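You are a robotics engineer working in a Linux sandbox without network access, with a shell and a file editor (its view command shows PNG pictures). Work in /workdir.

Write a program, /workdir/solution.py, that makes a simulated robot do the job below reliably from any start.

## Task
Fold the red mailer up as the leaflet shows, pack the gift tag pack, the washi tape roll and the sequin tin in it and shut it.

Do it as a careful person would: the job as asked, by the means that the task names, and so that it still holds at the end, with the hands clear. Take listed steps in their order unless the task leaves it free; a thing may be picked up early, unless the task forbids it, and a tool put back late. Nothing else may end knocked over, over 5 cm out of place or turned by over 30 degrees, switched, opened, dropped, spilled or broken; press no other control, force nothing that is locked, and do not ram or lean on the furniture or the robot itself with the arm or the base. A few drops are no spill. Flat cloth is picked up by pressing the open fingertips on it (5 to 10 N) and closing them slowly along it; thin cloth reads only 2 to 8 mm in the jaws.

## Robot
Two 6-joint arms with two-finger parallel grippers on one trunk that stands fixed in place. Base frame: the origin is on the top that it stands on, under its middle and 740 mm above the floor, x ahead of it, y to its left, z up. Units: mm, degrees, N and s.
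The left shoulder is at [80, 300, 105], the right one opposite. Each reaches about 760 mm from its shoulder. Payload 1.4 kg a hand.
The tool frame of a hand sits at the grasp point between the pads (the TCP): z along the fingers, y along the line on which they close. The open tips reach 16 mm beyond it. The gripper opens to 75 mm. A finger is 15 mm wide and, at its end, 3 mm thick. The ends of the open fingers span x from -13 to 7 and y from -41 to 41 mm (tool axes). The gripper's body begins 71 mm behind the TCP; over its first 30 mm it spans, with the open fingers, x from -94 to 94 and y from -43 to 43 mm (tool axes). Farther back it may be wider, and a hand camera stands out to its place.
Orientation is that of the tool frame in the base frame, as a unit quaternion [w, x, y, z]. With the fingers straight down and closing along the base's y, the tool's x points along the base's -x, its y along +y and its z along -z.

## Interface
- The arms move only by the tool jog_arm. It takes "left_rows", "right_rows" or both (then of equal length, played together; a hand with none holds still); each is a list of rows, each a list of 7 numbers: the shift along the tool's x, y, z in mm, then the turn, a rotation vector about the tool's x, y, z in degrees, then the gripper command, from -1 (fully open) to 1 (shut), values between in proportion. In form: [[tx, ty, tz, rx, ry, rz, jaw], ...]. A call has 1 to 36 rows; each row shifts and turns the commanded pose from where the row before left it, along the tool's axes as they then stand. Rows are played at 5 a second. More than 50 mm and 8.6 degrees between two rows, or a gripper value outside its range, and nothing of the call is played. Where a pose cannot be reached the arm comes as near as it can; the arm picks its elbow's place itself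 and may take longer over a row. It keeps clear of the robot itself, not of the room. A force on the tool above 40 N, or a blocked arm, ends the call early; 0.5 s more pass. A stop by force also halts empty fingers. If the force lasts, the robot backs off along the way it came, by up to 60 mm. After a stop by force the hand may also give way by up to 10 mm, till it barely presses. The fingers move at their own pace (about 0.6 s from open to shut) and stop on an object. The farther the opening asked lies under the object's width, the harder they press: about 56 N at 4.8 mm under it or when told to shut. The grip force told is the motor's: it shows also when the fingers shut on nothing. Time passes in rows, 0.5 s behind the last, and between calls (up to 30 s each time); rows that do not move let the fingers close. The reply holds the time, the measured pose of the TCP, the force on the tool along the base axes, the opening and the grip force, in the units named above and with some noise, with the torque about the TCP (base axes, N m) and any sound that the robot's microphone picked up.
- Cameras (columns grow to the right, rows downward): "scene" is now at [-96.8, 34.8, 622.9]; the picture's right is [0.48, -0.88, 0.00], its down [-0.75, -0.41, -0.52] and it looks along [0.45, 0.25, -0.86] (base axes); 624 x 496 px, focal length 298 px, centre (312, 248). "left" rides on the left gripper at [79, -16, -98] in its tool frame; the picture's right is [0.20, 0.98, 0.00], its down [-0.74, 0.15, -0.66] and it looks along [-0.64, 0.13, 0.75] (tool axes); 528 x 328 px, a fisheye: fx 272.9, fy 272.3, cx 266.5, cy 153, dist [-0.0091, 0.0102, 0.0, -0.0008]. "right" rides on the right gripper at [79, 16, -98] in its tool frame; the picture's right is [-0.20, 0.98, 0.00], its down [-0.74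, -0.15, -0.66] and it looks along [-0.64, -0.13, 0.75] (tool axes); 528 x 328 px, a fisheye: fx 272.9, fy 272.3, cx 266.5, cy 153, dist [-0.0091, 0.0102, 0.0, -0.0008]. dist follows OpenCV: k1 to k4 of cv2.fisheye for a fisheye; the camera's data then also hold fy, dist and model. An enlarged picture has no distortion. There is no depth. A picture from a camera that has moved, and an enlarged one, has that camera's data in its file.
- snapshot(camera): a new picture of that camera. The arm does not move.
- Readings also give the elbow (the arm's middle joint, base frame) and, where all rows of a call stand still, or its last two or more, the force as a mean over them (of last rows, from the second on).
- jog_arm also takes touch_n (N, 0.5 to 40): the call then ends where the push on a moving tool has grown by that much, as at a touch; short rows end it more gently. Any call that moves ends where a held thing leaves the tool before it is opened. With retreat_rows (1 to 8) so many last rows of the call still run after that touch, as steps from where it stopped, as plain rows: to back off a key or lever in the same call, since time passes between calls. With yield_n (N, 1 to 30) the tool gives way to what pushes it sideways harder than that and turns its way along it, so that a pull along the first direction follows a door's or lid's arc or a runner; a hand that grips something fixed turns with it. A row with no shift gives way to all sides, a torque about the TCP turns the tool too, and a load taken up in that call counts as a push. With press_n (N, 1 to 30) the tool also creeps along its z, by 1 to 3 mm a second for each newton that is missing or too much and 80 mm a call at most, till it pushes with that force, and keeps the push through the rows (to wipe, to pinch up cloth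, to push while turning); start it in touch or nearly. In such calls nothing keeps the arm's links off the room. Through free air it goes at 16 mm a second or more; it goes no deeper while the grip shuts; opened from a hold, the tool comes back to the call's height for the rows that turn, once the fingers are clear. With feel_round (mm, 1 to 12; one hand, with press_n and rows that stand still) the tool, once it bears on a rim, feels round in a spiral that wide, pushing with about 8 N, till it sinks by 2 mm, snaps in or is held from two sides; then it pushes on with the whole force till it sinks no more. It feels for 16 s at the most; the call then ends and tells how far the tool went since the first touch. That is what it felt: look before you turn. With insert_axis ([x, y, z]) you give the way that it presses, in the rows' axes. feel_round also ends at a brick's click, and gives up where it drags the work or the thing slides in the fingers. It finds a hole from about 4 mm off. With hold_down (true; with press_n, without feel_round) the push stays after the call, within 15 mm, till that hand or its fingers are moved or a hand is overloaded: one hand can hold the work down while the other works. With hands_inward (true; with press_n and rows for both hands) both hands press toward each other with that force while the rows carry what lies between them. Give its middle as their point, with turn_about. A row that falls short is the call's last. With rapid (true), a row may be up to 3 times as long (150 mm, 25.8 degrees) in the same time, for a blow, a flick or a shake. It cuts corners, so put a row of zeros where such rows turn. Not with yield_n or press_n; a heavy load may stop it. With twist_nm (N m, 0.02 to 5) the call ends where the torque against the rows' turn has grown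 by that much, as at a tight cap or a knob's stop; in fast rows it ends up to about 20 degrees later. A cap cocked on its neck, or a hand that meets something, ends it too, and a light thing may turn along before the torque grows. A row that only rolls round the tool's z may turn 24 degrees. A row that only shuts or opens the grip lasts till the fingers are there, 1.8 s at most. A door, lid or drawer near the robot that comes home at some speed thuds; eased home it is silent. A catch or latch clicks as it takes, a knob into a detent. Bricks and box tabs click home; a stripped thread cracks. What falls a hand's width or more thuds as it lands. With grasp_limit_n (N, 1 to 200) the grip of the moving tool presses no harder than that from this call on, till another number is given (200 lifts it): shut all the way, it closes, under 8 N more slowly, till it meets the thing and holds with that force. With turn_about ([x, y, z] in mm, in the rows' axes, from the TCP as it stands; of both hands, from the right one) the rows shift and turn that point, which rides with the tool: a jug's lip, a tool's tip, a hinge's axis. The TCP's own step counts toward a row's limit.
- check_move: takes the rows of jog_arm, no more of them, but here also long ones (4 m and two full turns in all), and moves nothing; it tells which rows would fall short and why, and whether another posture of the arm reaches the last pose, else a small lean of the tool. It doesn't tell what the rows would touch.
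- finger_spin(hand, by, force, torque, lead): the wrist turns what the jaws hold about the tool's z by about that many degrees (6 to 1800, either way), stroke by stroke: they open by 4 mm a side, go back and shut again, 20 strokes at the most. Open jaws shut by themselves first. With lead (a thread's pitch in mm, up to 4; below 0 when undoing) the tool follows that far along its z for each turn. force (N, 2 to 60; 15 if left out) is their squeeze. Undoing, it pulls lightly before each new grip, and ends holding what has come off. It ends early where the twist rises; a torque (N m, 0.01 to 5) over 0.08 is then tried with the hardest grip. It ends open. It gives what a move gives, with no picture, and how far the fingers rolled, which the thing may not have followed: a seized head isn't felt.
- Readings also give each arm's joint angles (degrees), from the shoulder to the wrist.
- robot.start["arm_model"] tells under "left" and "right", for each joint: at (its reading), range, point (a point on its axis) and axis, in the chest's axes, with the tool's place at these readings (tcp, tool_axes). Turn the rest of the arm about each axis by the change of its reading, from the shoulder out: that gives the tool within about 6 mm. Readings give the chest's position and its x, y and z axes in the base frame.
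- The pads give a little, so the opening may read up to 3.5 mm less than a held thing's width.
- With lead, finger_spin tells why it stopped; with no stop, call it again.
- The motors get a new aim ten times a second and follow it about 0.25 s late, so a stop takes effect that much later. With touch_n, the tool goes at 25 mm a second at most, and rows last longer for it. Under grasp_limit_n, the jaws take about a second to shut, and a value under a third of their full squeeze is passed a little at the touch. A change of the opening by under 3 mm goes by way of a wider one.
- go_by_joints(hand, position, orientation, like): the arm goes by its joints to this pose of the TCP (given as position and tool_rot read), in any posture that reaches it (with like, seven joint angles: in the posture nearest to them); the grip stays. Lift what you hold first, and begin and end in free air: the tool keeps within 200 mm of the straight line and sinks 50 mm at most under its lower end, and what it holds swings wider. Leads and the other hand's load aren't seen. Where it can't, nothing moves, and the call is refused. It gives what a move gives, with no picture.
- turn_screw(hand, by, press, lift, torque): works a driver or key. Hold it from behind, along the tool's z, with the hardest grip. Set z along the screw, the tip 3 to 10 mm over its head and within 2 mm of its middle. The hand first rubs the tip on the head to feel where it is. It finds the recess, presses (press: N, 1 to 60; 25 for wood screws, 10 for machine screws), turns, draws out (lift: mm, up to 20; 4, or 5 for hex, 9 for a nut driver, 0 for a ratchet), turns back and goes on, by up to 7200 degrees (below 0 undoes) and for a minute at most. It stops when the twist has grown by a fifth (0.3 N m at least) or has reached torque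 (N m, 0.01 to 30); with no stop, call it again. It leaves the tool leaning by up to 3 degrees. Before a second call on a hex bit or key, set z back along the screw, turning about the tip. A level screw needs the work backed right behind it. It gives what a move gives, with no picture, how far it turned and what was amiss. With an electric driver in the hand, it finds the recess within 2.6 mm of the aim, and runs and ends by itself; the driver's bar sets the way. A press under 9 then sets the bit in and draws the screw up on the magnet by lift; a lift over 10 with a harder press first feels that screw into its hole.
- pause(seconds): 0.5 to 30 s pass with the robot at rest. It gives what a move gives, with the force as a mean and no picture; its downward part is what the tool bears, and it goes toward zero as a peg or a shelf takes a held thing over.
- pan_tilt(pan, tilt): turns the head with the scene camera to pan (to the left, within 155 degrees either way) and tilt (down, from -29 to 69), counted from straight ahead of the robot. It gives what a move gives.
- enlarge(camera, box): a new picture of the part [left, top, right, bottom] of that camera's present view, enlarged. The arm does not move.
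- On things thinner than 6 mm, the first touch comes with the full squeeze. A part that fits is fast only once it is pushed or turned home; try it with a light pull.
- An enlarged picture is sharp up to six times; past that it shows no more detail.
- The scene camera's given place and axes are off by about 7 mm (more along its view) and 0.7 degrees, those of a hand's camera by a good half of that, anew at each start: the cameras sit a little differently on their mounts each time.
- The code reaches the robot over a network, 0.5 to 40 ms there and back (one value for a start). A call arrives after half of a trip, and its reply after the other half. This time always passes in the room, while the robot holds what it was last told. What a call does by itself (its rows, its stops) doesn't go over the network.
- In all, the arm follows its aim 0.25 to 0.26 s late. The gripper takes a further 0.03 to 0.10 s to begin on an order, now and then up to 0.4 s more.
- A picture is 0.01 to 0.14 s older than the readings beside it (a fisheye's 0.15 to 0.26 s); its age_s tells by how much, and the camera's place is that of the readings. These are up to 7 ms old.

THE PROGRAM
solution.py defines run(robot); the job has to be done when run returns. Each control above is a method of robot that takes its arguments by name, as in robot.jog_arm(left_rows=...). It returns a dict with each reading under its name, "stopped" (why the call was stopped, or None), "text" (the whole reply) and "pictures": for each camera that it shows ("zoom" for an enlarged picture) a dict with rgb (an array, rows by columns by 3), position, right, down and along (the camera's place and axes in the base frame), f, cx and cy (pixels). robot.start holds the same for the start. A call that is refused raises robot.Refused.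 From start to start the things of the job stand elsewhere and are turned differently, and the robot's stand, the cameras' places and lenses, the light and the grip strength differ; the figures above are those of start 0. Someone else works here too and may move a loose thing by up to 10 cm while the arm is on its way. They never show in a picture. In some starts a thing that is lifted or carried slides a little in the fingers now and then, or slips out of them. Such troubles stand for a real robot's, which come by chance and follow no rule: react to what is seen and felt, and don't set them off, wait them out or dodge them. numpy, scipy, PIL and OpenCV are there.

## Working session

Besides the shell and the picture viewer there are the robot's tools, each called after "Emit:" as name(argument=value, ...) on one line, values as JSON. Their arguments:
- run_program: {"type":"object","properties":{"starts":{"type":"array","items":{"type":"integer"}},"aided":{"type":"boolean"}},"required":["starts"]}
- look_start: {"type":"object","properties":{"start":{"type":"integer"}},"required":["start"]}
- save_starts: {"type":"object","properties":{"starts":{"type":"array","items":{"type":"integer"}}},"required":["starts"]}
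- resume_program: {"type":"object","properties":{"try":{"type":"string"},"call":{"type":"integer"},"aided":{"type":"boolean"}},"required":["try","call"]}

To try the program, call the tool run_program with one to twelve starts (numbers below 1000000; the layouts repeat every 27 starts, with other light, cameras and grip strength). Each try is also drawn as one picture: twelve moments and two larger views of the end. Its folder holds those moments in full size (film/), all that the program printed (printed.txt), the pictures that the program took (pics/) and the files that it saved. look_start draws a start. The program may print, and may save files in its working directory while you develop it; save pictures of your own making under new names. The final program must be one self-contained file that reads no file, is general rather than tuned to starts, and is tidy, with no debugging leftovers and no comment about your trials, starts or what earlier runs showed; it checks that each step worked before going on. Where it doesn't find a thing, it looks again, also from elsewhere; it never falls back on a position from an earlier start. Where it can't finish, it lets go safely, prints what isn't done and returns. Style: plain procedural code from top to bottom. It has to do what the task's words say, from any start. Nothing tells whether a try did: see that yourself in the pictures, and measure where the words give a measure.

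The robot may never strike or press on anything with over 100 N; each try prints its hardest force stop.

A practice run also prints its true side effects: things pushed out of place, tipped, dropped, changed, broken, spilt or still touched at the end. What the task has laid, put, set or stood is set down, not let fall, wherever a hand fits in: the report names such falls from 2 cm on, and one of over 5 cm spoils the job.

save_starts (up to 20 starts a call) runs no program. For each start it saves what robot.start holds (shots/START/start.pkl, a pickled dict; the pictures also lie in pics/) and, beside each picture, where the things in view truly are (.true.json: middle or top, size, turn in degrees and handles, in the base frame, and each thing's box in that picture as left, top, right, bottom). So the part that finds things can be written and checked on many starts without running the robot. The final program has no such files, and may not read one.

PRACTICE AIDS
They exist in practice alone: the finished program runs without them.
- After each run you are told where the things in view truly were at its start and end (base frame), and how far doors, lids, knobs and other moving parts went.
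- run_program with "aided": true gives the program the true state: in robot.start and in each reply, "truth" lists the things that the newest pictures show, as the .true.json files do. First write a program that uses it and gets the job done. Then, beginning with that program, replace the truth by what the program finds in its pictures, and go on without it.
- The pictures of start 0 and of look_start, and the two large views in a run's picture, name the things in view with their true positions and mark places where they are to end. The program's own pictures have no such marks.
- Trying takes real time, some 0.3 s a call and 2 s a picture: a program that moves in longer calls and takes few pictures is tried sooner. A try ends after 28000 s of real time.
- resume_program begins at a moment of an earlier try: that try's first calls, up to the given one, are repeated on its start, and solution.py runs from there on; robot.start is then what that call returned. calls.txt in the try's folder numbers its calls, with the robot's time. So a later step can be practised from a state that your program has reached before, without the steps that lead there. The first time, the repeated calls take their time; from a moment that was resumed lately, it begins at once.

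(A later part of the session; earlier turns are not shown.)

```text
truly, parts that move: red mailer right front ear turns from 90 (shut) to 0 (open) degrees: -0 at the start, -0 to 168.7 on the way, 89.6 at the end; red mailer front wall turns from 90 (shut) to 0 (open) degrees: 0 at the start, 0 to 90.8 on the way, 83.7 at the end; red mailer right outer wall turns from 90 (shut) to 0 (open) degrees: 0 at the start, 0 to 90.6 on the way, 89.7 at the end; red mailer right wall top turns from 90 (shut) to 0 (open) degrees: 0 at the start, 0 to 88.5 on the way, 79.8 at the end; red mailer right inner wall turns from 90 (shut) to 0 (open) degrees: 0 at the start, 0 to 112.7 on the way, 99.5 at the end; red mailer right back ear turns from 90 (shut) to 0 (open) degrees: 0 at the start, -11.9 to 148.2 on the way, 89.6 at the end; red mailer left front ear turns from 90 (shut) to 0 (open) degrees: -0 at the start, -0 to 159.8 on the way, 89.9 at the end; red mailer back wall turns from 90 (shut) to 0 (open) degrees: -0 at the start, -0.1 to 140.6 on the way, 91.2 at the end
done

start 3: the program ran to its end; ended at 588 s after 332 calls; force stops 0; side effects: none; picture: runs/077_start3/film.png
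truly, at the start (base frame, mm): red mailer middle [182.0, 140.0, 2.0], turned 92.0 degrees; gift tag pack middle [15.0, 564.0, 14.0], turned 92.0 degrees; red mailer inside top [178.0, 140.0, 3.0], turned 92.0 degrees; washi tape roll middle [105.0, 562.0, 14.0], turned 89.0 degrees; sequin tin middle [195.0, 560.0, 14.0], turned 89.0 degrees; red mailer right front ear middle [270.0, 266.0, 2.0], turned to -0.0 degrees (shut 90.0, open 0.0); red mailer front wall middle [275.0, 144.0, 2.0], turned to 0.0 degrees (shut 90.0, open 0.0); red mailer right outer wall middle [177.0, 271.0, 2.0], turned to 0.0 degrees (shut 90.0, open 0.0); red mailer right wall top middle [176.0, 307.0, 2.0], turned to 0.0 degrees (shut 90.0, open 0.0); red mailer right inner wall middle [175.0, 342.0, 2.0], turned to 0.0 degrees (shut 90.0, open 0.0); red mailer left front ear middle [279.0, 21.0, 2.0], turned to -0.0 degrees (shut 90.0, open 0.0); red mailer right back ear middle [85.0, 260.0, 2.0], turned to 0.0 degrees (shut 90.0, open 0.0); red mailer left inner wall middle [189.0, -62.0, 2.0], turned to 0.0 degrees (shut 90.0, open 0.0); red mailer left wall top middle [187.0, -26.0, 2.0], turned to 0.0 degrees (shut 90.0, open 0.0); red mailer back wall middle [88.0, 137.0, 2.0], turned to -0.0 degrees (shut 90.0, open 0.0); red mailer left outer wall middle [186.0, 9.0, 2.0], turned to 0.0 degrees (shut 90.0, open 0.0)
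truly, at the end (base frame, mm): red mailer middle [285.0, 3.0, 2.0], turned -90.0 degrees; gift tag pack middle [15.0, 564.0, 14.0], turned 92.0 degrees; red mailer inside top [289.0, 3.0, 3.0], turned -90.0 degrees; red mailer left inner wall middle [286.0, 206.0, 3.0], turned to 0.9 degrees (shut 90.0, open 0.0); red mailer right wall top middle [283.0, -137.0, 55.0], turned to 41.4 degrees (shut 90.0, open 0.0); red mailer left wall top middle [286.0, 170.0, 2.0], turned to 0.8 degrees (shut 90.0, open 0.0); red mailer right inner wall middle [284.0, -107.0, 70.0], turned to 66.1 degrees (shut 90.0, open 0.0); red mailer right lid wing middle [382.0, -109.0, 122.0], turned to 0.2 degrees (shut 90.0, open 0.0); red mailer left outer wall middle [286.0, 134.0, 2.0], turned to 0.0 degrees (shut 90.0, open 0.0); red mailer left lid wing middle [384.0, 114.0, 122.0], turned to 0.1 degrees (shut 90.0, open 0.0); red mailer right outer wall middle [284.0, -116.0, 27.0], turned to 50.0 degrees (shut 90.0, open 0.0); red mailer left back ear middle [356.0, 125.0, 31.0], turned to -0.6 degrees (shut 90.0, open 0.0); red mailer left front ear middle [205.0, 126.0, 26.0], turned to -0.0 degrees (shut 90.0, open 0.0); red mailer right back ear middle [328.0, -95.0, 39.0], turned to 83.4 degrees (shut 90.0, open 0.0); red mailer right front ear middle [225.0, -91.0, 43.0], turned to 89.6 degrees (shut 90.0, open 0.0); red mailer lid middle [382.0, 3.0, 121.0], turned to -0.2 degrees (shut 90.0, open 0.0)
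truly, parts that move: red mailer right front ear turns from 90 (shut) to 0 (open) degrees: -0 at the start, -0 to 167.8 on the way, 89.6 at the end; red mailer front wall turns from 90 (shut) to 0 (open) degrees: 0 at the start, 0 to 90.3 on the way, 54.9 at the end; red mailer right outer wall turns from 90 (shut) to 0 (open) degrees: 0 at the start, -0.3 to 90.7 on the way, 50 at the end; red mailer right wall top turns from 90 (shut) to 0 (open) degrees: 0 at the start, -0.1 to 78.2 on the way, 41.4 at the end; red mailer right inner wall turns from 90 (shut) to 0 (open) degrees: 0 at the start, 0 to 114.2 on the way, 66.1 at the end; red mailer left front ear turns from 90 (shut) to 0 (open) degrees: -0 at the start, -0 to -0 on the way, -0 at the end; red mailer right back ear turns from 90 (shut) to 0 (open) degrees: 0 at the start, -11.2 to 144 on the way, 83.4 at the end; red mailer left inner wall turns from 90 (shut) to 0 (open) degrees: 0 at the start, 0 to 1.3 on the way, 0.9 at the end
NOT DONE take hold of the front wall

start 4: the program ran to its end; ended at 439 s after 241 calls; force stops 0; side effects: none; picture: runs/077_start4/film.png
truly, at the start (base frame, mm): red mailer middle [290.0, 143.0, 2.0], turned 64.0 degrees; gift tag pack middle [172.0, 461.0, 14.0], turned -135.0 degrees; red mailer inside top [286.0, 144.0, 3.0], turned 64.0 degrees; washi tape roll middle [112.0, 528.0, 14.0], turned -138.0 degrees; sequin tin middle [52.0, 595.0, 14.0], turned -138.0 degrees; red mailer right inner wall middle [377.0, 325.0, 2.0], turned to 0.0 degrees (shut 90.0, open 0.0); red mailer right wall top middle [361.0, 293.0, 2.0], turned to 0.0 degrees (shut 90.0, open 0.0); red mailer right outer wall middle [346.0, 261.0, 2.0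], turned to 0.0 degrees (shut 90.0, open 0.0); red mailer right front ear middle [426.0, 213.0, 2.0], turned to -0.0 degrees (shut 90.0, open 0.0); red mailer right back ear middle [259.0, 293.0, 2.0], turned to 0.0 degrees (shut 90.0, open 0.0); red mailer front wall middle [374.0, 102.0, 2.0], turned to 0.0 degrees (shut 90.0, open 0.0); red mailer back wall middle [205.0, 183.0, 2.0], turned to -0.0 degrees (shut 90.0, open 0.0); red mailer right lid wing middle [169.0, 324.0, 2.0], turned to 0.0 degrees (shut 90.0, open 0.0); red mailer lid middle [121.0, 223.0, 2.0], turned to -0.0 degrees (shut 90.0, open 0.0); red mailer left front ear middle [321.0, -8.0, 2.0], turned to -0.0 degrees (shut 90.0, open 0.0); red mailer left outer wall middle [233.0, 24.0, 2.0], turned to 0.0 degrees (shut 90.0, open 0.0)
truly, at the end (base frame, mm): red mailer middle [288.0, -3.0, 2.0], turned -92.0 degrees; gift tag pack middle [172.0, 461.0, 14.0], turned -135.0 degrees; red mailer inside top [292.0, -3.0, 3.0], turned -92.0 degrees; washi tape roll middle [112.0, 528.0, 14.0], turned -138.0 degrees; sequin tin middle [52.0, 595.0, 14.0], turned -138.0 degrees; red mailer right inner wall middle [281.0, -205.0, 2.0], turned to -0.0 degrees (shut 90.0, open 0.0); red mailer left inner wall middle [295.0, 199.0, 2.0], turned to -0.0 degrees (shut 90.0, open 0.0); red mailer right wall top middle [282.0, -170.0, 2.0], turned to -0.0 degrees (shut 90.0, open 0.0); red mailer left wall top middle [294.0, 164.0, 2.0], turned to -0.0 degrees (shut 90.0, open 0.0); red mailer right outer wall middle [284.0, -134.0, 2.0], turned to 0.5 degrees (shut 90.0, open 0.0); red mailer left outer wall middle [293.0, 128.0, 2.0], turned to 0.0 degrees (shut 90.0, open 0.0); red mailer right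 lid wing middle [386.0, -118.0, 121.0], turned to 0.2 degrees (shut 90.0, open 0.0); red mailer right back ear middle [356.0, -128.0, 31.0], turned to -0.9 degrees (shut 90.0, open 0.0); red mailer left front ear middle [210.0, 122.0, 24.0], turned to 0.0 degrees (shut 90.0, open 0.0); red mailer left lid wing middle [394.0, 105.0, 121.0], turned to 0.4 degrees (shut 90.0, open 0.0); red mailer left back ear middle [364.0, 117.0, 31.0], turned to -0.9 degrees (shut 90.0, open 0.0)
truly, parts that move: red mailer right inner wall turns from 90 (shut) to 0 (open) degrees: 0 at the start, 0 to 0 on the way, -0 at the end; red mailer right wall top turns from 90 (shut) to 0 (open) degrees: 0 at the start, 0 to 0 on the way, -0 at the end; red mailer right outer wall turns from 90 (shut) to 0 (open) degrees: 0 at the start, 0 to 0.7 on the way, 0.5 at the end; red mailer right front ear turns from 90 (shut) to 0 (open) degrees: -0 at the start, -0 to 0.1 on the way, 0.1 at the end; red mailer right back ear turns from 90 (shut) to 0 (open) degrees: 0 at the start, -9.7 to 0.1 on the way, -0.9 at the end; red mailer front wall turns from 90 (shut) to 0 (open) degrees: 0 at the start, 0 to 86 on the way, 47.8 at the end; red mailer back wall turns from 90 (shut) to 0 (open) degrees: -0 at the start, -0.7 to 139.6 on the way, 71.2 at the end; red mailer right lid wing turns from 90 (shut) to 0 (open) degrees: 0 at the start, 0 to 0.2 on the way, 0.2 at the end
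NOT DONE take hold of the front wall

start 5: the program crashed; ended at 435 s after 238 calls; force stops 2, the hardest at 40 N; side effects: parcel front is still touched; picture: runs/077_start5/film.png
truly, at the start (base frame, mm): red mailer middle [252.0, 156.0, 2.0], turned 66.0 degrees; gift tag pack middle [185.0, 480.0, 14.0], turned -161.0 degrees; red mailer inside top [248.0, 158.0, 3.0], turned 66.0 degrees; washi tape roll middle [161.0, 567.0, 14.0], turned -164.0 degrees; sequin tin middle [137.0, 654.0, 14.0], turned -164.0 degrees; red mailer right front ear middle [387.0, 229.0, 2.0], turned to -0.0 degrees (shut 90.0, open 0.0); red mailer right inner wall middle [335.0, 340.0, 2.0], turned to 0.0 degrees (shut 90.0, open 0.0); red mailer right wall top middle [321.0, 308.0, 2.0], turned to 0.0 degrees (shut 90.0, open 0.0); red mailer right outer wall middle [306.0, 276.0, 2.0], turned to 0.0 degrees (shut 90.0, open 0.0); red mailer right back ear middle [218.0, 306.0, 2.0], turned to 0.0 degrees (shut 90.0, open 0.0); red mailer front wall middle [337.0, 118.0, 2.0], turned to 0.0 degrees (shut 90.0, open 0.0); red mailer back wall middle [166.0, 195.0, 2.0], turned to -0.0 degrees (shut 90.0, open 0.0); red mailer right lid wing middle [127.0, 335.0, 2.0], turned to 0.0 degrees (shut 90.0, open 0.0); red mailer left front ear middle [286.0, 6.0, 2.0], turned to -0.0 degrees (shut 90.0, open 0.0); red mailer lid middle [82.0, 233.0, 2.0], turned to -0.0 degrees (shut 90.0, open 0.0); red mailer left outer wall middle [198.0, 37.0, 2.0], turned to 0.0 degrees (shut 90.0, open 0.0)
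truly, at the end (base frame, mm): red mailer middle [284.0, 5.0, 3.0], turned -90.0 degrees; gift tag pack middle [185.0, 480.0, 14.0], turned -161.0 degrees; red mailer inside top [288.0, 5.0, 4.0], turned -90.0 degrees; red mailer front wall middle [209.0, 4.0, 33.0], turned to 65.4 degrees (shut 90.0, open 0.0); red mailer right wall top middle [285.0, -162.0, 3.0], turned to -0.0 degrees (shut 90.0, open 0.0); red mailer right inner wall middle [285.0, -197.0, 3.0], turned to -0.0 degrees (shut 90.0, open 0.0); red mailer left front ear middle [209.0, 127.0, 32.0], turned to 0.4 degrees (shut 90.0, open 0.0); red mailer right outer wall middle [284.0, -126.0, 3.0], turned to 0.2 degrees (shut 90.0, open 0.0); red mailer right front ear middle [235.0, -86.0, 43.0], turned to 100.5 degrees (shut 90.0, open 0.0); red mailer left outer wall middle [283.0, 136.0, 3.0], turned to 0.1 degrees (shut 90.0, open 0.0); red mailer right back ear middle [357.0, -117.0, 31.0], turned to -0.8 degrees (shut 90.0, open 0.0); red mailer left wall top middle [283.0, 172.0, 3.0], turned to 0.0 degrees (shut 90.0, open 0.0); red mailer back wall middle [356.0, 5.0, 32.0], turned to 71.5 degrees (shut 90.0, open 0.0); red mailer right lid wing middle [388.0, -106.0, 120.0], turned to 0.2 degrees (shut 90.0, open 0.0); red mailer left back ear middle [355.0, 128.0, 31.0], turned to -0.8 degrees (shut 90.0, open 0.0); red mailer left inner wall middle [282.0, 207.0, 3.0], turned to -0.0 degrees (shut 90.0, open 0.0)
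truly, parts that move: red mailer right front ear turns from 90 (shut) to 0 (open) degrees: -0 at the start, -0 to 168.1 on the way, 100.5 at the end; red mailer right inner wall turns from 90 (shut) to 0 (open) degrees: 0 at the start, 0 to 0 on the way, -0 at the end; red mailer right wall top turns from 90 (shut) to 0 (open) degrees: 0 at the start, 0 to 0 on the way, -0 at the end; red mailer right outer wall turns from 90 (shut) to 0 (open) degrees: 0 at the start, -0.1 to 0.8 on the way, 0.2 at the end; red mailer right back ear turns from 90 (shut) to 0 (open) degrees: 0 at the start, -10.7 to 0.2 on the way, -0.8 at the end; red mailer front wall turns from 90 (shut) to 0 (open) degrees: 0 at the start, 0 to 87.8 on the way, 65.4 at the end; red mailer back wall turns from 90 (shut) to 0 (open) degrees: -0 at the start, -1.7 to 140.1 on the way, 71.5 at the end; red mailer right lid wing turns from 90 (shut) to 0 (open) degrees: 0 at the start, 0 to 0.2 on the way, 0.2 at the end
setback: stopped in row 2 (left hand): the force on the tool passed its limit at 40 N (the readings are from after the stop); the commanded pose is now the measured one
NOT DONE fold a front ear in
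Traceback (most recent call last):
  File "solution.py", line 1679, in run
    job()
    ~~~^^
  File "solution.py", line 1673, in job
    for stage in (STAGES if STATE else ALL).split(): globals()[stage]()
                                                     ~~~~~~~~~~~~~~~~^^
  File "solution.py", line 1643, in side1
    def side1(): erect_side('right'); mark('side1')
                 ~~~~~~~~~~^^^^^^^^^
  File "solution.py", line 1522, in erect_side
    turn_in_ear(hand, 'front')
    ~~~~~~~~~~~^^^^^^^^^^^^^^^
  File "solution.py", line 1510, in turn_in_ear
    for _ in attempts(f'fold a {wall} ear in'):
             ~~~~~~~~^^^^^^^^^^^^^^^^^^^^^^^^^
  File "solution.py", line 1345, in attempts
    raise Unfinished(what)
<run_path>.Unfinished: fold a front ear in

During handling of the above exception, another exception occurred:

Traceback (most recent call last):
  File "solution.py", line 1683, in run
    clear_hands()
    ~~~~~~~~~~~^^
  File "solution.py", line 1367, in clear_hands
    grip(hand, jaw_for(min(S['last'][hand + '_width'] + 14, 75)), grasp_limit_n=200)
    ~~~~^^^^^^^^^^^^^^^^^^^^^^^^^^^^^^^^^^^^^^^^^^^^^^^^^^^^^^^^^^^^^^^^^^^^^^^^^^^^
  File "solution.py", line 208, in grip
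    return play({hand: [S['cmd'][hand]] * rows}, {hand: jaw}, **opts)
  File "solution.py", line 192, in play
    raise Setback(r['stopped'])
<run_path>.Setback: stopped in row 1 (left hand): the force on the tool passed its limit at 40 N (the readings are from after the stop); the commanded pose is now the measured one

start 6: the program ran to its end; ended at 880 s after 484 calls; force stops 0; side effects: none; picture: runs/077_start6/film.png
truly, at the start (base frame, mm): red mailer middle [210.0, 149.0, 2.0], turned 104.0 degrees; gift tag pack middle [-16.0, 666.0, 14.0], turned 34.0 degrees; red mailer inside top [206.0, 148.0, 3.0], turned 104.0 degrees; washi tape roll middle [30.0, 589.0, 14.0], turned 31.0 degrees; sequin tin middle [76.0, 512.0, 14.0], turned 31.0 degrees; red mailer right front ear middle [271.0, 290.0, 2.0], turned to -0.0 degrees (shut 90.0, open 0.0); red mailer front wall middle [301.0, 171.0, 2.0], turned to 0.0 degrees (shut 90.0, open 0.0); red mailer right outer wall middle [179.0, 276.0, 2.0], turned to 0.0 degrees (shut 90.0, open 0.0); red mailer right wall top middle [170.0, 311.0, 2.0], turned to 0.0 degrees (shut 90.0, open 0.0); red mailer right inner wall middle [162.0, 345.0, 2.0], turned to 0.0 degrees (shut 90.0, open 0.0); red mailer left front ear middle [329.0, 52.0, 2.0], turned to -0.0 degrees (shut 90.0, open 0.0); red mailer left inner wall middle [257.0, -48.0, 2.0], turned to 0.0 degrees (shut 90.0, open 0.0); red mailer right back ear middle [91.0, 246.0, 2.0], turned to 0.0 degrees (shut 90.0, open 0.0); red mailer left outer wall middle [241.0, 22.0, 2.0], turned to 0.0 degrees (shut 90.0, open 0.0); red mailer left wall top middle [249.0, -13.0, 2.0], turned to 0.0 degrees (shut 90.0, open 0.0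); red mailer back wall middle [118.0, 127.0, 2.0], turned to -0.0 degrees (shut 90.0, open 0.0)
truly, at the end (base frame, mm): red mailer middle [255.0, -9.0, 2.0], turned -112.0 degrees; red mailer inside top [259.0, -10.0, 3.0], turned -112.0 degrees; sequin tin middle [214.0, -34.0, 11.0], turned -41.0 degrees; red mailer right wall top middle [219.0, -97.0, 67.0], turned to 81.0 degrees (shut 90.0, open 0.0); red mailer right outer wall middle [218.0, -100.0, 34.0], turned to 89.6 degrees (shut 90.0, open 0.0); red mailer left front ear middle [257.0, 93.0, 36.0], turned to 89.7 degrees (shut 90.0, open 0.0); red mailer left wall top middle [291.0, 79.0, 67.0], turned to 82.2 degrees (shut 90.0, open 0.0); red mailer right inner wall middle [220.0, -93.0, 36.0], turned to 98.3 degrees (shut 90.0, open 0.0); red mailer right lid wing middle [223.0, -89.0, 40.0], turned to 92.0 degrees (shut 90.0, open 0.0); red mailer left outer wall middle [293.0, 82.0, 34.0], turned to 89.6 degrees (shut 90.0, open 0.0); red mailer left inner wall middle [290.0, 76.0, 35.0], turned to 97.1 degrees (shut 90.0, open 0.0); red mailer left lid wing middle [288.0, 71.0, 40.0], turned to 92.0 degrees (shut 90.0, open 0.0); red mailer right front ear middle [184.0, -83.0, 36.0], turned to 89.6 degrees (shut 90.0, open 0.0); red mailer back wall middle [311.0, -32.0, 34.0], turned to 91.2 degrees (shut 90.0, open 0.0); red mailer lid middle [255.0, -9.0, 64.0], turned to 91.0 degrees (shut 90.0, open 0.0); red mailer front wall middle [195.0, 16.0, 34.0], turned to 83.9 degrees (shut 90.0, open 0.0)
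truly, parts that move: red mailer right front ear turns from 90 (shut) to 0 (open) degrees: -0 at the start, -0 to 164.4 on the way, 89.6 at the end; red mailer front wall turns from 90 (shut) to 0 (open) degrees: 0 at the start, 0 to 91.2 on the way, 83.9 at the end; red mailer right outer wall turns from 90 (shut) to 0 (open) degrees: 0 at the start, 0 to 90.5 on the way, 89.6 at the end; red mailer right wall top turns from 90 (shut) to 0 (open) degrees: 0 at the start, 0 to 91 on the way, 81 at the end; red mailer right inner wall turns from 90 (shut) to 0 (open) degrees: 0 at the start, 0 to 112.2 on the way, 98.3 at the end; red mailer left front ear turns from 90 (shut) to 0 (open) degrees: -0 at the start, -0 to 164.8 on the way, 89.7 at the end; red mailer left inner wall turns from 90 (shut) to 0 (open) degrees: 0 at the start, 0 to 111.1 on the way, 97.1 at the end; red mailer right back ear turns from 90 (shut) to 0 (open) degrees: 0 at the start, -0.7 to 143.8 on the way, 89.6 at the end
done

start 9: the program ran to its end; ended at 686 s after 379 calls; force stops 0; side effects: none; picture: runs/077_start9/film.png
truly, at the start (base frame, mm): red mailer middle [240.0, 153.0, 2.0], turned 60.0 degrees; gift tag pack middle [138.0, 610.0, 14.0], turned -33.0 degrees; red mailer inside top [236.0, 155.0, 3.0], turned 60.0 degrees; washi tape roll middle [85.0, 537.0, 14.0], turned -36.0 degrees; sequin tin middle [32.0, 464.0, 14.0], turned -36.0 degrees; red mailer right inner wall middle [341.0, 329.0, 2.0], turned to 0.0 degrees (shut 90.0, open 0.0); red mailer right wall top middle [323.0, 298.0, 2.0], turned to 0.0 degrees (shut 90.0, open 0.0); red mailer right front ear middle [381.0, 213.0, 2.0], turned to -0.0 degrees (shut 90.0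, open 0.0); red mailer right outer wall middle [305.0, 267.0, 2.0], turned to 0.0 degrees (shut 90.0, open 0.0); red mailer right back ear middle [220.0, 306.0, 2.0], turned to 0.0 degrees (shut 90.0, open 0.0); red mailer front wall middle [321.0, 107.0, 2.0], turned to 0.0 degrees (shut 90.0, open 0.0); red mailer back wall middle [158.0, 200.0, 2.0], turned to -0.0 degrees (shut 90.0, open 0.0); red mailer right lid wing middle [133.0, 343.0, 2.0], turned to 0.0 degrees (shut 90.0, open 0.0); red mailer lid middle [78.0, 246.0, 2.0], turned to -0.0 degrees (shut 90.0, open 0.0); red mailer left front ear middle [259.0, 1.0, 2.0], turned to -0.0 degrees (shut 90.0, open 0.0); red mailer left outer wall middle [174.0, 40.0, 2.0], turned to 0.0 degrees (shut 90.0, open 0.0)
truly, at the end (base frame, mm): red mailer middle [285.0, 5.0, 2.0], turned -91.0 degrees; red mailer inside top [289.0, 5.0, 3.0], turned -91.0 degrees; washi tape roll middle [85.0, 537.0, 14.0], turned -36.0 degrees; sequin tin middle [32.0, 464.0, 14.0], turned -36.0 degrees; red mailer left inner wall middle [288.0, 207.0, 2.0], turned to 0.8 degrees (shut 90.0, open 0.0); red mailer right wall top middle [283.0, -135.0, 55.0], turned to 40.2 degrees (shut 90.0, open 0.0); red mailer left wall top middle [288.0, 172.0, 2.0], turned to 0.7 degrees (shut 90.0, open 0.0); red mailer right inner wall middle [283.0, -105.0, 70.0], turned to 67.4 degrees (shut 90.0, open 0.0); red mailer left outer wall middle [287.0, 136.0, 2.0], turned to 0.0 degrees (shut 90.0, open 0.0); red mailer right outer wall middle [283.0, -114.0, 27.0], turned to 49.8 degrees (shut 90.0, open 0.0); red mailer left lid wing middle [386.0, 115.0, 121.0], turned to 0.2 degrees (shut 90.0, open 0.0); red mailer right lid wing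 middle [383.0, -108.0, 121.0], turned to 0.8 degrees (shut 90.0, open 0.0); red mailer left front ear middle [207.0, 129.0, 26.0], turned to -0.0 degrees (shut 90.0, open 0.0); red mailer left back ear middle [358.0, 127.0, 31.0], turned to -0.6 degrees (shut 90.0, open 0.0); red mailer right back ear middle [328.0, -92.0, 40.0], turned to 86.7 degrees (shut 90.0, open 0.0); red mailer right front ear middle [225.0, -89.0, 43.0], turned to 89.6 degrees (shut 90.0, open 0.0)
truly, parts that move: red mailer right inner wall turns from 90 (shut) to 0 (open) degrees: 0 at the start, -0.1 to 114.9 on the way, 67.4 at the end; red mailer right wall top turns from 90 (shut) to 0 (open) degrees: 0 at the start, -0.2 to 79.4 on the way, 40.2 at the end; red mailer right front ear turns from 90 (shut) to 0 (open) degrees: -0 at the start, -0 to 168.2 on the way, 89.6 at the end; red mailer right outer wall turns from 90 (shut) to 0 (open) degrees: 0 at the start, -0.7 to 90.7 on the way, 49.8 at the end; red mailer right back ear turns from 90 (shut) to 0 (open) degrees: 0 at the start, -10.3 to 149.5 on the way, 86.7 at the end; red mailer front wall turns from 90 (shut) to 0 (open) degrees: 0 at the start, 0 to 90.8 on the way, 55 at the end; red mailer back wall turns from 90 (shut) to 0 (open) degrees: -0 at the start, -0.2 to 139.9 on the way, 72 at the end; red mailer right lid wing turns from 90 (shut) to 0 (open) degrees: 0 at the start, -0.7 to 0.9 on the way, 0.8 at the end
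NOT DONE take hold of the front wall

start 10: the program ran to its end; ended at 452 s after 249 calls; force stops 0; side effects: none; picture: runs/077_start10/film.png
truly, at the start (base frame, mm): red mailer middle [248.0, 168.0, 2.0], turned 57.0 degrees; gift tag pack middle [176.0, 598.0, 14.0], turned 60.0 degrees; red mailer inside top [245.0, 170.0, 3.0], turned 57.0 degrees; washi tape roll middle [252.0, 550.0, 14.0], turned 57.0 degrees; sequin tin middle [328.0, 501.0, 14.0], turned 57.0 degrees; red mailer right inner wall middle [358.0, 338.0, 2.0], turned to 0.0 degrees (shut 90.0, open 0.0); red mailer right wall top middle [338.0, 309.0, 2.0], turned to 0.0 degrees (shut 90.0, open 0.0); red mailer right front ear middle [393.0, 221.0, 2.0], turned to -0.0 degrees (shut 90.0, open 0.0); red mailer right outer wall middle [319.0, 278.0, 2.0], turned to 0.0 degrees (shut 90.0, open 0.0); red mailer right back ear middle [236.0, 321.0, 2.0], turned to 0.0 degrees (shut 90.0, open 0.0); red mailer front wall middle [327.0, 118.0, 2.0], turned to 0.0 degrees (shut 90.0, open 0.0); red mailer back wall middle [169.0, 219.0, 2.0], turned to -0.0 degrees (shut 90.0, open 0.0); small kit board middle [252.0, 550.0, 3.0], turned 57.0 degrees; red mailer lid middle [91.0, 269.0, 2.0], turned to -0.0 degrees (shut 90.0, open 0.0); red mailer left front ear middle [260.0, 15.0, 2.0], turned to -0.0 degrees (shut 90.0, open 0.0); red mailer left outer wall middle [178.0, 58.0, 2.0], turned to 0.0 degrees (shut 90.0, open 0.0)
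truly, at the end (base frame, mm): red mailer middle [262.0, 74.0, 59.0], turned -89.0 degrees; red mailer inside top [265.0, 75.0, 56.0], turned -89.0 degrees; washi tape roll middle [252.0, 550.0, 14.0], turned 57.0 degrees; sequin tin middle [328.0, 501.0, 14.0], turned 57.0 degrees; red mailer left inner wall middle [258.0, 277.0, 59.0], turned to 0.0 degrees (shut 90.0, open 0.0); red mailer right inner wall middle [266.0, -128.0, 59.0], turned to -0.3 degrees (shut 90.0, open 0.0); red mailer left wall top middle [259.0, 241.0, 59.0], turned to -0.0 degrees (shut 90.0, open 0.0); red mailer left front ear middle [247.0, 197.0, 145.0], turned to -1.3 degrees (shut 90.0, open 0.0); red mailer right wall top middle [265.0, -92.0, 59.0], turned to -0.6 degrees (shut 90.0, open 0.0); red mailer left outer wall middle [260.0, 205.0, 59.0], turned to 0.1 degrees (shut 90.0, open 0.0); red mailer right outer wall middle [265.0, -56.0, 59.0], turned to 0.0 degrees (shut 90.0, open 0.0); red mailer right front ear middle [278.0, -16.0, 135.0], turned to 99.5 degrees (shut 90.0, open 0.0); red mailer left back ear middle [314.0, 198.0, 2.0], turned to -0.2 degrees (shut 90.0, open 0.0); red mailer right back ear middle [319.0, -47.0, 2.0], turned to -0.2 degrees (shut 90.0, open 0.0); red mailer right lid wing middle [413.0, -34.0, 2.0], turned to 0.2 degrees (shut 90.0, open 0.0); red mailer left lid wing middle [409.0, 189.0, 2.0], turned to 0.6 degrees (shut 90.0, open 0.0)
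truly, parts that move: red mailer right inner wall turns from 90 (shut) to 0 (open) degrees: 0 at the start, -0.3 to 0 on the way, -0.3 at the end; red mailer right wall top turns from 90 (shut) to 0 (open) degrees: 0 at the start, -0.6 to 0 on the way, -0.6 at the end; red mailer right front ear turns from 90 (shut) to 0 (open) degrees: -0 at the start, -0 to 168.7 on the way, 99.5 at the end; red mailer right outer wall turns from 90 (shut) to 0 (open) degrees: 0 at the start, 0 to 0.8 on the way, 0 at the end; red mailer right back ear turns from 90 (shut) to 0 (open) degrees: 0 at the start, -11.4 to 0 on the way, -0.2 at the end; red mailer front wall turns from 90 (shut) to 0 (open) degrees: 0 at the start, 0 to 87.5 on the way, 42.9 at the end; red mailer back wall turns from 90 (shut) to 0 (open) degrees: -0 at the start, -0.2 to 140.4 on the way, 66.7 at the end; red mailer lid turns from 90 (shut) to 0 (open) degrees: -0 at the start, -2.5 to 10.7 on the way, -0.1 at the end
NOT DONE fold a front ear in

start 11: the program ran to its end; ended at 406 s after 227 calls; force stops 0; side effects: none; picture: runs/077_start11/film.png
truly, at the start (base frame, mm): red mailer middle [241.0, 203.0, 2.0], turned 123.0 degrees; gift tag pack middle [106.0, 645.0, 14.0], turned -24.0 degrees; red mailer inside top [238.0, 201.0, 3.0], turned 123.0 degrees; washi tape roll middle [65.0, 565.0, 14.0], turned -27.0 degrees; sequin tin middle [24.0, 485.0, 14.0], turned -27.0 degrees; red mailer front wall middle [320.0, 254.0, 2.0], turned to 0.0 degrees (shut 90.0, open 0.0); red mailer left front ear middle [386.0, 150.0, 2.0], turned to -0.0 degrees (shut 90.0, open 0.0); red mailer right front ear middle [253.0, 356.0, 2.0], turned to -0.0 degrees (shut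 90.0, open 0.0); red mailer left outer wall middle [312.0, 93.0, 2.0], turned to 0.0 degrees (shut 90.0, open 0.0); red mailer right outer wall middle [171.0, 313.0, 2.0], turned to 0.0 degrees (shut 90.0, open 0.0); red mailer left wall top middle [332.0, 63.0, 2.0], turned to 0.0 degrees (shut 90.0, open 0.0); red mailer right wall top middle [151.0, 343.0, 2.0], turned to 0.0 degrees (shut 90.0, open 0.0); red mailer left inner wall middle [351.0, 33.0, 2.0], turned to 0.0 degrees (shut 90.0, open 0.0); red mailer back wall middle [162.0, 152.0, 2.0], turned to -0.0 degrees (shut 90.0, open 0.0); red mailer right inner wall middle [132.0, 373.0, 2.0], turned to 0.0 degrees (shut 90.0, open 0.0); red mailer left back ear middle [230.0, 50.0, 2.0], turned to 0.0 degrees (shut 90.0, open 0.0)
truly, at the end (base frame, mm): red mailer middle [308.0, 8.0, 2.0], turned -91.0 degrees; gift tag pack middle [106.0, 645.0, 14.0], turned -24.0 degrees; red mailer inside top [312.0, 7.0, 3.0], turned -91.0 degrees; washi tape roll middle [65.0, 565.0, 14.0], turned -27.0 degrees; sequin tin middle [24.0, 485.0, 14.0], turned -27.0 degrees; red mailer left inner wall middle [310.0, 210.0, 2.0], turned to -0.0 degrees (shut 90.0, open 0.0); red mailer right inner wall middle [305.0, -195.0, 2.0], turned to 0.0 degrees (shut 90.0, open 0.0); red mailer left wall top middle [309.0, 174.0, 2.0], turned to -0.0 degrees (shut 90.0, open 0.0); red mailer right wall top middle [306.0, -159.0, 2.0], turned to -0.0 degrees (shut 90.0, open 0.0); red mailer left outer wall middle [309.0, 139.0, 2.0], turned to 0.2 degrees (shut 90.0, open 0.0); red mailer left front ear middle [226.0, 131.0, 25.0], turned to 0.0 degrees (shut 90.0, open 0.0); red mailer right outer wall middle [306.0,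 -123.0, 2.0], turned to 0.3 degrees (shut 90.0, open 0.0); red mailer right lid wing middle [410.0, -105.0, 120.0], turned to 0.1 degrees (shut 90.0, open 0.0); red mailer right back ear middle [378.0, -116.0, 31.0], turned to -1.0 degrees (shut 90.0, open 0.0); red mailer left back ear middle [381.0, 129.0, 31.0], turned to -1.0 degrees (shut 90.0, open 0.0); red mailer left lid wing middle [412.0, 118.0, 120.0], turned to 0.5 degrees (shut 90.0, open 0.0)
truly, parts that move: red mailer front wall turns from 90 (shut) to 0 (open) degrees: 0 at the start, 0 to 84.6 on the way, 48.7 at the end; red mailer left front ear turns from 90 (shut) to 0 (open) degrees: -0 at the start, -0 to -0 on the way, 0 at the end; red mailer right front ear turns from 90 (shut) to 0 (open) degrees: -0 at the start, -0 to -0 on the way, -0 at the end; red mailer left outer wall turns from 90 (shut) to 0 (open) degrees: 0 at the start, -0.1 to 0.5 on the way, 0.2 at the end; red mailer right outer wall turns from 90 (shut) to 0 (open) degrees: 0 at the start, 0 to 0.8 on the way, 0.3 at the end; red mailer left wall top turns from 90 (shut) to 0 (open) degrees: 0 at the start, 0 to 0 on the way, -0 at the end; red mailer right wall top turns from 90 (shut) to 0 (open) degrees: 0 at the start, 0 to 0 on the way, -0 at the end; red mailer left inner wall turns from 90 (shut) to 0 (open) degrees: 0 at the start, 0 to 0 on the way, -0 at the end
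NOT DONE take hold of the front wall

start 13: the program ran to its end; ended at 605 s after 329 calls; force stops 0; side effects: none; picture: runs/077_start13/film.png
truly, at the start (base frame, mm): red mailer middle [238.0, 126.0, 2.0], turned 123.0 degrees; gift tag pack middle [3.0, 486.0, 14.0], turned 107.0 degrees; red mailer inside top [235.0, 124.0, 3.0], turned 123.0 degrees; washi tape roll middle [91.0, 508.0, 14.0], turned 104.0 degrees; sequin tin middle [178.0, 530.0, 14.0], turned 104.0 degrees; red mailer front wall middle [317.0, 177.0, 2.0], turned to 0.0 degrees (shut 90.0, open 0.0); red mailer right front ear middle [250.0, 279.0, 2.0], turned to -0.0 degrees (shut 90.0, open 0.0); red mailer left front ear middle [383.0, 74.0, 2.0], turned to -0.0 degrees (shut 90.0, open 0.0); red mailer right outer wall middle [167.0, 236.0, 2.0], turned to 0.0 degrees (shut 90.0, open 0.0); red mailer right wall top middle [148.0, 266.0, 2.0], turned to 0.0 degrees (shut 90.0, open 0.0); red mailer left inner wall middle [349.0, -44.0, 2.0], turned to 0.0 degrees (shut 90.0, open 0.0); red mailer right inner wall middle [128.0, 296.0, 2.0], turned to 0.0 degrees (shut 90.0, open 0.0); red mailer left wall top middle [329.0, -14.0, 2.0], turned to 0.0 degrees (shut 90.0, open 0.0); red mailer left outer wall middle [310.0, 16.0, 2.0], turned to 0.0 degrees (shut 90.0, open 0.0); red mailer left back ear middle [227.0, -27.0, 2.0], turned to 0.0 degrees (shut 90.0, open 0.0); red mailer back wall middle [159.0, 75.0, 2.0], turned to -0.0 degrees (shut 90.0, open 0.0)
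truly, at the end (base frame, mm): red mailer middle [289.0, 0.0, 2.0], turned -91.0 degrees; gift tag pack middle [3.0, 486.0, 14.0], turned 107.0 degrees; red mailer inside top [293.0, 0.0, 3.0], turned -91.0 degrees; washi tape roll middle [91.0, 508.0, 14.0], turned 104.0 degrees; red mailer left inner wall middle [294.0, 202.0, 2.0], turned to 0.8 degrees (shut 90.0, open 0.0); red mailer right wall top middle [286.0, -140.0, 55.0], turned to 38.0 degrees (shut 90.0, open 0.0); red mailer left wall top middle [293.0, 167.0, 2.0], turned to 0.7 degrees (shut 90.0, open 0.0); red mailer right inner wall middle [287.0, -111.0, 70.0], turned to 69.8 degrees (shut 90.0, open 0.0); red mailer right outer wall middle [287.0, -119.0, 27.0], turned to 49.9 degrees (shut 90.0, open 0.0); red mailer left outer wall middle [292.0, 131.0, 2.0], turned to 0.0 degrees (shut 90.0, open 0.0); red mailer right lid wing middle [389.0, -113.0, 121.0], turned to 0.7 degrees (shut 90.0, open 0.0); red mailer left lid wing middle [393.0, 109.0, 121.0], turned to 0.3 degrees (shut 90.0, open 0.0); red mailer left front ear middle [212.0, 124.0, 26.0], turned to 0.0 degrees (shut 90.0, open 0.0); red mailer left back ear middle [364.0, 121.0, 31.0], turned to -0.8 degrees (shut 90.0, open 0.0); red mailer right back ear middle [333.0, -98.0, 40.0], turned to 85.5 degrees (shut 90.0, open 0.0); red mailer right front ear middle [229.0, -94.0, 43.0], turned to 89.6 degrees (shut 90.0, open 0.0)
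truly, parts that move: red mailer front wall turns from 90 (shut) to 0 (open) degrees: 0 at the start, 0 to 91.2 on the way, 55.4 at the end; red mailer right front ear turns from 90 (shut) to 0 (open) degrees: -0 at the start, -0 to 165.8 on the way, 89.6 at the end; red mailer left front ear turns from 90 (shut) to 0 (open) degrees: -0 at the start, -0 to -0 on the way, 0 at the end; red mailer right outer wall turns from 90 (shut) to 0 (open) degrees: 0 at the start, 0 to 90.6 on the way, 49.9 at the end; red mailer right wall top turns from 90 (shut) to 0 (open) degrees: 0 at the start, -0.1 to 74.6 on the way, 38 at the end; red mailer left inner wall turns from 90 (shut) to 0 (open) degrees: 0 at the start, 0 to 1.8 on the way, 0.8 at the end; red mailer right inner wall turns from 90 (shut) to 0 (open) degrees: 0 at the start, 0 to 119.3 on the way, 69.8 at the end; red mailer left wall top turns from 90 (shut) to 0 (open) degrees: 0 at the start, -0.1 to 3.5 on the way, 0.7 at the end
NOT DONE take hold of the front wall

start 14: the program ran to its end; ended at 664 s after 362 calls; force stops 0; side effects: none; picture: runs/077_start14/film.png
truly, at the start (base frame, mm): red mailer middle [245.0, 110.0, 2.0], turned 120.0 degrees; gift tag pack middle [182.0, 619.0, 14.0], turned 5.0 degrees; red mailer inside top [242.0, 108.0, 3.0], turned 120.0 degrees; washi tape roll middle [186.0, 529.0, 14.0], turned 2.0 degrees; sequin tin middle [189.0, 439.0, 14.0], turned 2.0 degrees; red mailer right front ear middle [265.0, 262.0, 2.0], turned to -0.0 degrees (shut 90.0, open 0.0); red mailer front wall middle [327.0, 156.0, 2.0], turned to 0.0 degrees (shut 90.0, open 0.0); red mailer right outer wall middle [180.0, 223.0, 2.0], turned to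 0.0 degrees (shut 90.0, open 0.0); red mailer right wall top middle [162.0, 254.0, 2.0], turned to 0.0 degrees (shut 90.0, open 0.0); red mailer left inner wall middle [346.0, -66.0, 2.0], turned to 0.0 degrees (shut 90.0, open 0.0); red mailer left front ear middle [387.0, 50.0, 2.0], turned to -0.0 degrees (shut 90.0, open 0.0); red mailer right inner wall middle [144.0, 285.0, 2.0], turned to 0.0 degrees (shut 90.0, open 0.0); red mailer left wall top middle [329.0, -35.0, 2.0], turned to 0.0 degrees (shut 90.0, open 0.0); red mailer left outer wall middle [311.0, -4.0, 2.0], turned to 0.0 degrees (shut 90.0, open 0.0); red mailer left back ear middle [226.0, -43.0, 2.0], turned to 0.0 degrees (shut 90.0, open 0.0); small kit board middle [186.0, 529.0, 3.0], turned 2.0 degrees
truly, at the end (base frame, mm): red mailer middle [290.0, 7.0, 2.0], turned -90.0 degrees; red mailer inside top [294.0, 7.0, 3.0], turned -90.0 degrees; sequin tin middle [189.0, 439.0, 14.0], turned 2.0 degrees; red mailer left inner wall middle [290.0, 209.0, 2.0], turned to 0.8 degrees (shut 90.0, open 0.0); red mailer left wall top middle [290.0, 174.0, 2.0], turned to 0.7 degrees (shut 90.0, open 0.0); red mailer right wall top middle [289.0, -133.0, 55.0], turned to 38.9 degrees (shut 90.0, open 0.0); red mailer right inner wall middle [289.0, -104.0, 70.0], turned to 68.7 degrees (shut 90.0, open 0.0); red mailer left outer wall middle [290.0, 138.0, 2.0], turned to -0.0 degrees (shut 90.0, open 0.0); red mailer left lid wing middle [391.0, 118.0, 121.0], turned to 0.2 degrees (shut 90.0, open 0.0); red mailer left back ear middle [362.0, 129.0, 31.0], turned to -0.7 degrees (shut 90.0, open 0.0); red mailer left front ear middle [209.0, 130.0, 26.0], turned to 0.0 degrees (shut 90.0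, open 0.0); red mailer right outer wall middle [289.0, -112.0, 27.0], turned to 49.9 degrees (shut 90.0, open 0.0); red mailer right lid wing middle [390.0, -105.0, 121.0], turned to 0.3 degrees (shut 90.0, open 0.0); red mailer right back ear middle [334.0, -91.0, 40.0], turned to 84.7 degrees (shut 90.0, open 0.0); red mailer right front ear middle [230.0, -88.0, 43.0], turned to 89.6 degrees (shut 90.0, open 0.0); small kit board middle [186.0, 529.0, 3.0], turned 2.0 degrees
truly, parts that move: red mailer right front ear turns from 90 (shut) to 0 (open) degrees: -0 at the start, -0 to 168.4 on the way, 89.6 at the end; red mailer front wall turns from 90 (shut) to 0 (open) degrees: 0 at the start, 0 to 90.2 on the way, 54.6 at the end; red mailer right outer wall turns from 90 (shut) to 0 (open) degrees: 0 at the start, 0 to 90.7 on the way, 49.9 at the end; red mailer right wall top turns from 90 (shut) to 0 (open) degrees: 0 at the start, 0 to 76.5 on the way, 38.9 at the end; red mailer left inner wall turns from 90 (shut) to 0 (open) degrees: 0 at the start, 0 to 1.6 on the way, 0.8 at the end; red mailer left front ear turns from 90 (shut) to 0 (open) degrees: -0 at the start, -0 to 0.1 on the way, 0 at the end; red mailer right inner wall turns from 90 (shut) to 0 (open) degrees: 0 at the start, 0 to 117.5 on the way, 68.7 at the end; red mailer left wall top turns from 90 (shut) to 0 (open) degrees: 0 at the start, 0 to 3.8 on the way, 0.7 at the end
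NOT DONE take hold of the front wall
```

```bash
cd /workdir; for s in 4 11 5 10; do echo "== $s"; sed -n '/LOOK turn_blank.*B[5-9]/,$p' runs/077_start$s/lines.txt | grep -E "^(LOOK|held|SETB|STOP|astride l|NOT)" | tail -n 9 | cut -c1-150; done
```

```text
== 4
astride l -36,-84,21 F -0,-0,-1 w75 (286,2,268) F47 B71
held l -36,-70,26 F 4,1,14 w2 (275,3,270) F82 B71
LOOK steady_front (276,2,271) F64 B71 mis0  | err F-18
LOOK steady_front (287,4,269) F48 B71 mis0  | err
astride l -37,-86,19 F -1,-1,0 w75 (287,3,268) F47 B71
held l -39,-70,26 F 3,1,14 w2 (274,2,271) F82 B71
LOOK steady_front (274,2,271) F64 B71 mis0  | err F-18
LOOK steady_front (284,3,269) F48 B71 mis0  | err
NOT DONE take hold of the front wall
== 11
astride l -35,-83,22 F -0,1,0 w75 (284,4,269) F48 B71
held l -37,-70,25 F 0,-2,16 w3 (272,7,271) F82 B70
LOOK steady_front (272,7,271) F64 B71 mis0  | err F-18
LOOK steady_front (280,8,269) F48 B71 mis0  | err
astride l -35,-84,22 F -1,-0,0 w75 (281,8,269) F48 B70
held l -38,-71,26 F 0,-0,15 w2 (276,3,272) F82 B70
LOOK steady_front (276,3,271) F66 B71 mis0  | err F-17
LOOK steady_front (286,3,269) F48 B71 mis0  | err
NOT DONE take hold of the front wall
== 5
LOOK turn_blank (284,-2,270) F48 B73 mis0  | err
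astride l -35,-83,22 F 0,0,1 w75 (284,-2,270) F48 B73
held l -39,-69,25 F 2,-0,14 w3 (272,4,270) F82 B72
LOOK steady_front (271,4,271) F67 B72 mis0  | err F-15
LOOK turn_in_ear (270,5,271) F83 B72 mis0  | err fe+-98
LOOK turn_in_ear (271,5,271) F83 B72 mis0  | err fe+-99
LOOK turn_in_ear (270,4,271) F83 B72 mis0  | err fe+-102
NOT DONE fold a front ear in
STOP stopped in row 1 (left hand): the force on the tool passed its limit at 40 N (the readings are from after the stop); the commanded pose is now th
== 10
astride l -38,-85,19 F -0,0,0 w75 (285,3,268) F47 B72
held l -40,-69,25 F 1,1,16 w2 (274,4,271) F82 B72
LOOK steady_front (273,4,272) F68 B72 mis0  | err F-15
LOOK turn_in_ear (273,5,271) F83 B72 mis0  | err fe+-99
LOOK turn_in_ear (273,5,271) F83 B72 mis0  | err fe+-99
LOOK turn_in_ear (273,5,271) F83 B72 fe+102 mis0  | err
NOT DONE fold a front ear in
STOP stopped in row 3 (left hand): the held thing left the tool; the commanded pose is now the measured one []
STOP None ['row 2 (row 2: joint 6 at its end (1 is at the shoulder); short by 21.0 mm and 0.0 degrees)']
```

```bash
cd /workdir; for s in 0 2; do echo "== $s"; grep -n -m1 -A34 "^comb" runs/077_start$s/lines.txt | cut -d- -f2- | sed 's/fe+[0-9]* be+[0-9]*//' | cut -c1-120 | head -$((s==0?35:14)); done
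```

```text
== 0
7,58 F -1,1,5 w58 (270,1,270) F91 B82  o+90 t+71 i+39
comb r 48,-6,44 F 0,0,3 w50 (270,1,270) F91 B82  o+90 t+76 i+49
comb r 58,-5,33 F -0,-0,3 w40 (270,1,270) F91 B82
comb r 67,-5,24 F -1,0,1 w32 (270,1,270) F91 B83
squeeze r 94,-5,25 F -1,0,0 w8 (270,2,271) F90 B83
drag r 93,-3,14 F 2,-2,9 w9 (270,2,271) F91 B83
eased r 91,-2,7 F -0,1,4 w14 (270,2,271) F91 B83
squeeze r 93,-4,27 F 1,-0,2 w8 (270,2,271) F91 B83
drag r 93,-1,15 F 2,-2,8 w9 (270,2,271) F91 B83
eased r 91,-2,7 F 1,-0,2 w14 (270,2,271) F91 B83
squeeze r 93,-3,27 F -1,1,3 w9 (270,2,271) F91 B83
drag r 93,-3,26 F 2,-5,21 w9 (270,2,271) F91 B83
eased r 91,-2,8 F -1,-0,3 w14 (270,2,271) F91 B83
squeeze r 93,-4,28 F -1,1,3 w8 (270,2,271) F91 B83
drag r 93,-1,13 F 2,-2,7 w9 (270,2,271) F91 B83
eased r 91,0,7 F 2,-0,3 w14 (270,2,271) F91 B83
squeeze r 93,-2,26 F -2,1,2 w9 (270,2,270) F91 B83
drag r 93,-1,25 F 4,-5,22 w9 (270,2,270) F91 B83
eased r 93,-0,7 F 1,-1,6 w14 (270,2,270) F91 B83
done r 95,-41,112 F -0,1,-0 w36 (270,2,270) F91 B81
LOOK erect_side (288,3,268) F53 B79  o+50 t+54 i+55 mis30  | err t++12
astride l -36,-79,22 F -0,0,1 w75 (287,2,268) F53 B78
held l -41,-66,22 F 2,0,14 w2 (271,3,271) F83 B76
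LOOK steady_front (272,4,271) F65 B77  o+50 t+54 i+55 mis0  | err t++12 F-18
LOOK steady_front (280,7,269) F53 B76  o+50 t+54 i+55 mis54  | err t++12
astride l -37,-80,22 F -2,-0,1 w75 (279,5,269) F53 B75
held l -40,-67,23 F -0,0,18 w2 (276,-1,271) F82 B74
LOOK steady_front (276,-0,271) F65 B75  o+50 t+54 i+55 mis0  | err t++12 F-17
LOOK steady_front (285,1,270) F53 B75  o+50 t+54 i+55 mis51  | err t++12
astride l -36,-83,19 F -0,1,0 w75 (284,0,270) F53 B74
held l -41,-67,22 F -1,1,17 w2 (273,0,271) F83 B73
LOOK steady_front (273,1,271) F65 B74  o+50 t+54 i+55 mis0  | err t++12 F-17
LOOK steady_front (279,3,269) F53 B74  o+50 t+54 i+55 mis49  | err t++12
NOT DONE take hold of the front wall
== 2
6,57 F 0,1,4 w58 (271,6,271) F91 B83  o+91 t+78 i+32
comb r 50,-4,44 F 0,0,3 w50 (271,6,271) F91 B83  o+91 t+81 i+44
comb r 60,-3,31 F -1,1,3 w40 (271,6,271) F91 B84  o+90 t+83 i+60
comb r 69,-3,24 F -1,-0,2 w35 (271,6,271) F91 B84
squeeze r 95,-3,24 F -1,0,1 w8 (271,6,271) F91 B84
HEARD click, click
drag r 94,0,13 F -0,-2,8 w9 (271,6,271) F91 B84
done r 95,-43,77 F 1,-0,-2 w36 (271,6,271) F91 B84
LOOK erect_side (271,6,271) F83 B85  o+90 t+65 i+53 mis50  | err i+-46 t+-16
astride r 35,-65,20 F -1,1,0 w75 (271,6,271) F84 B84
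held r 39,-64,19 F 0,-0,18 w2 (271,-3,270) F84 B84
LOOK steady_front (272,-3,270) F83 B85 mis0  | err
by l -141,-81,26 F -0,-0,1 w0 (271,-3,270) F84 B84
ear l -124,-26,34 F -1,-1,0 w0 (271,-3,270) F84 B84 fe-59
```

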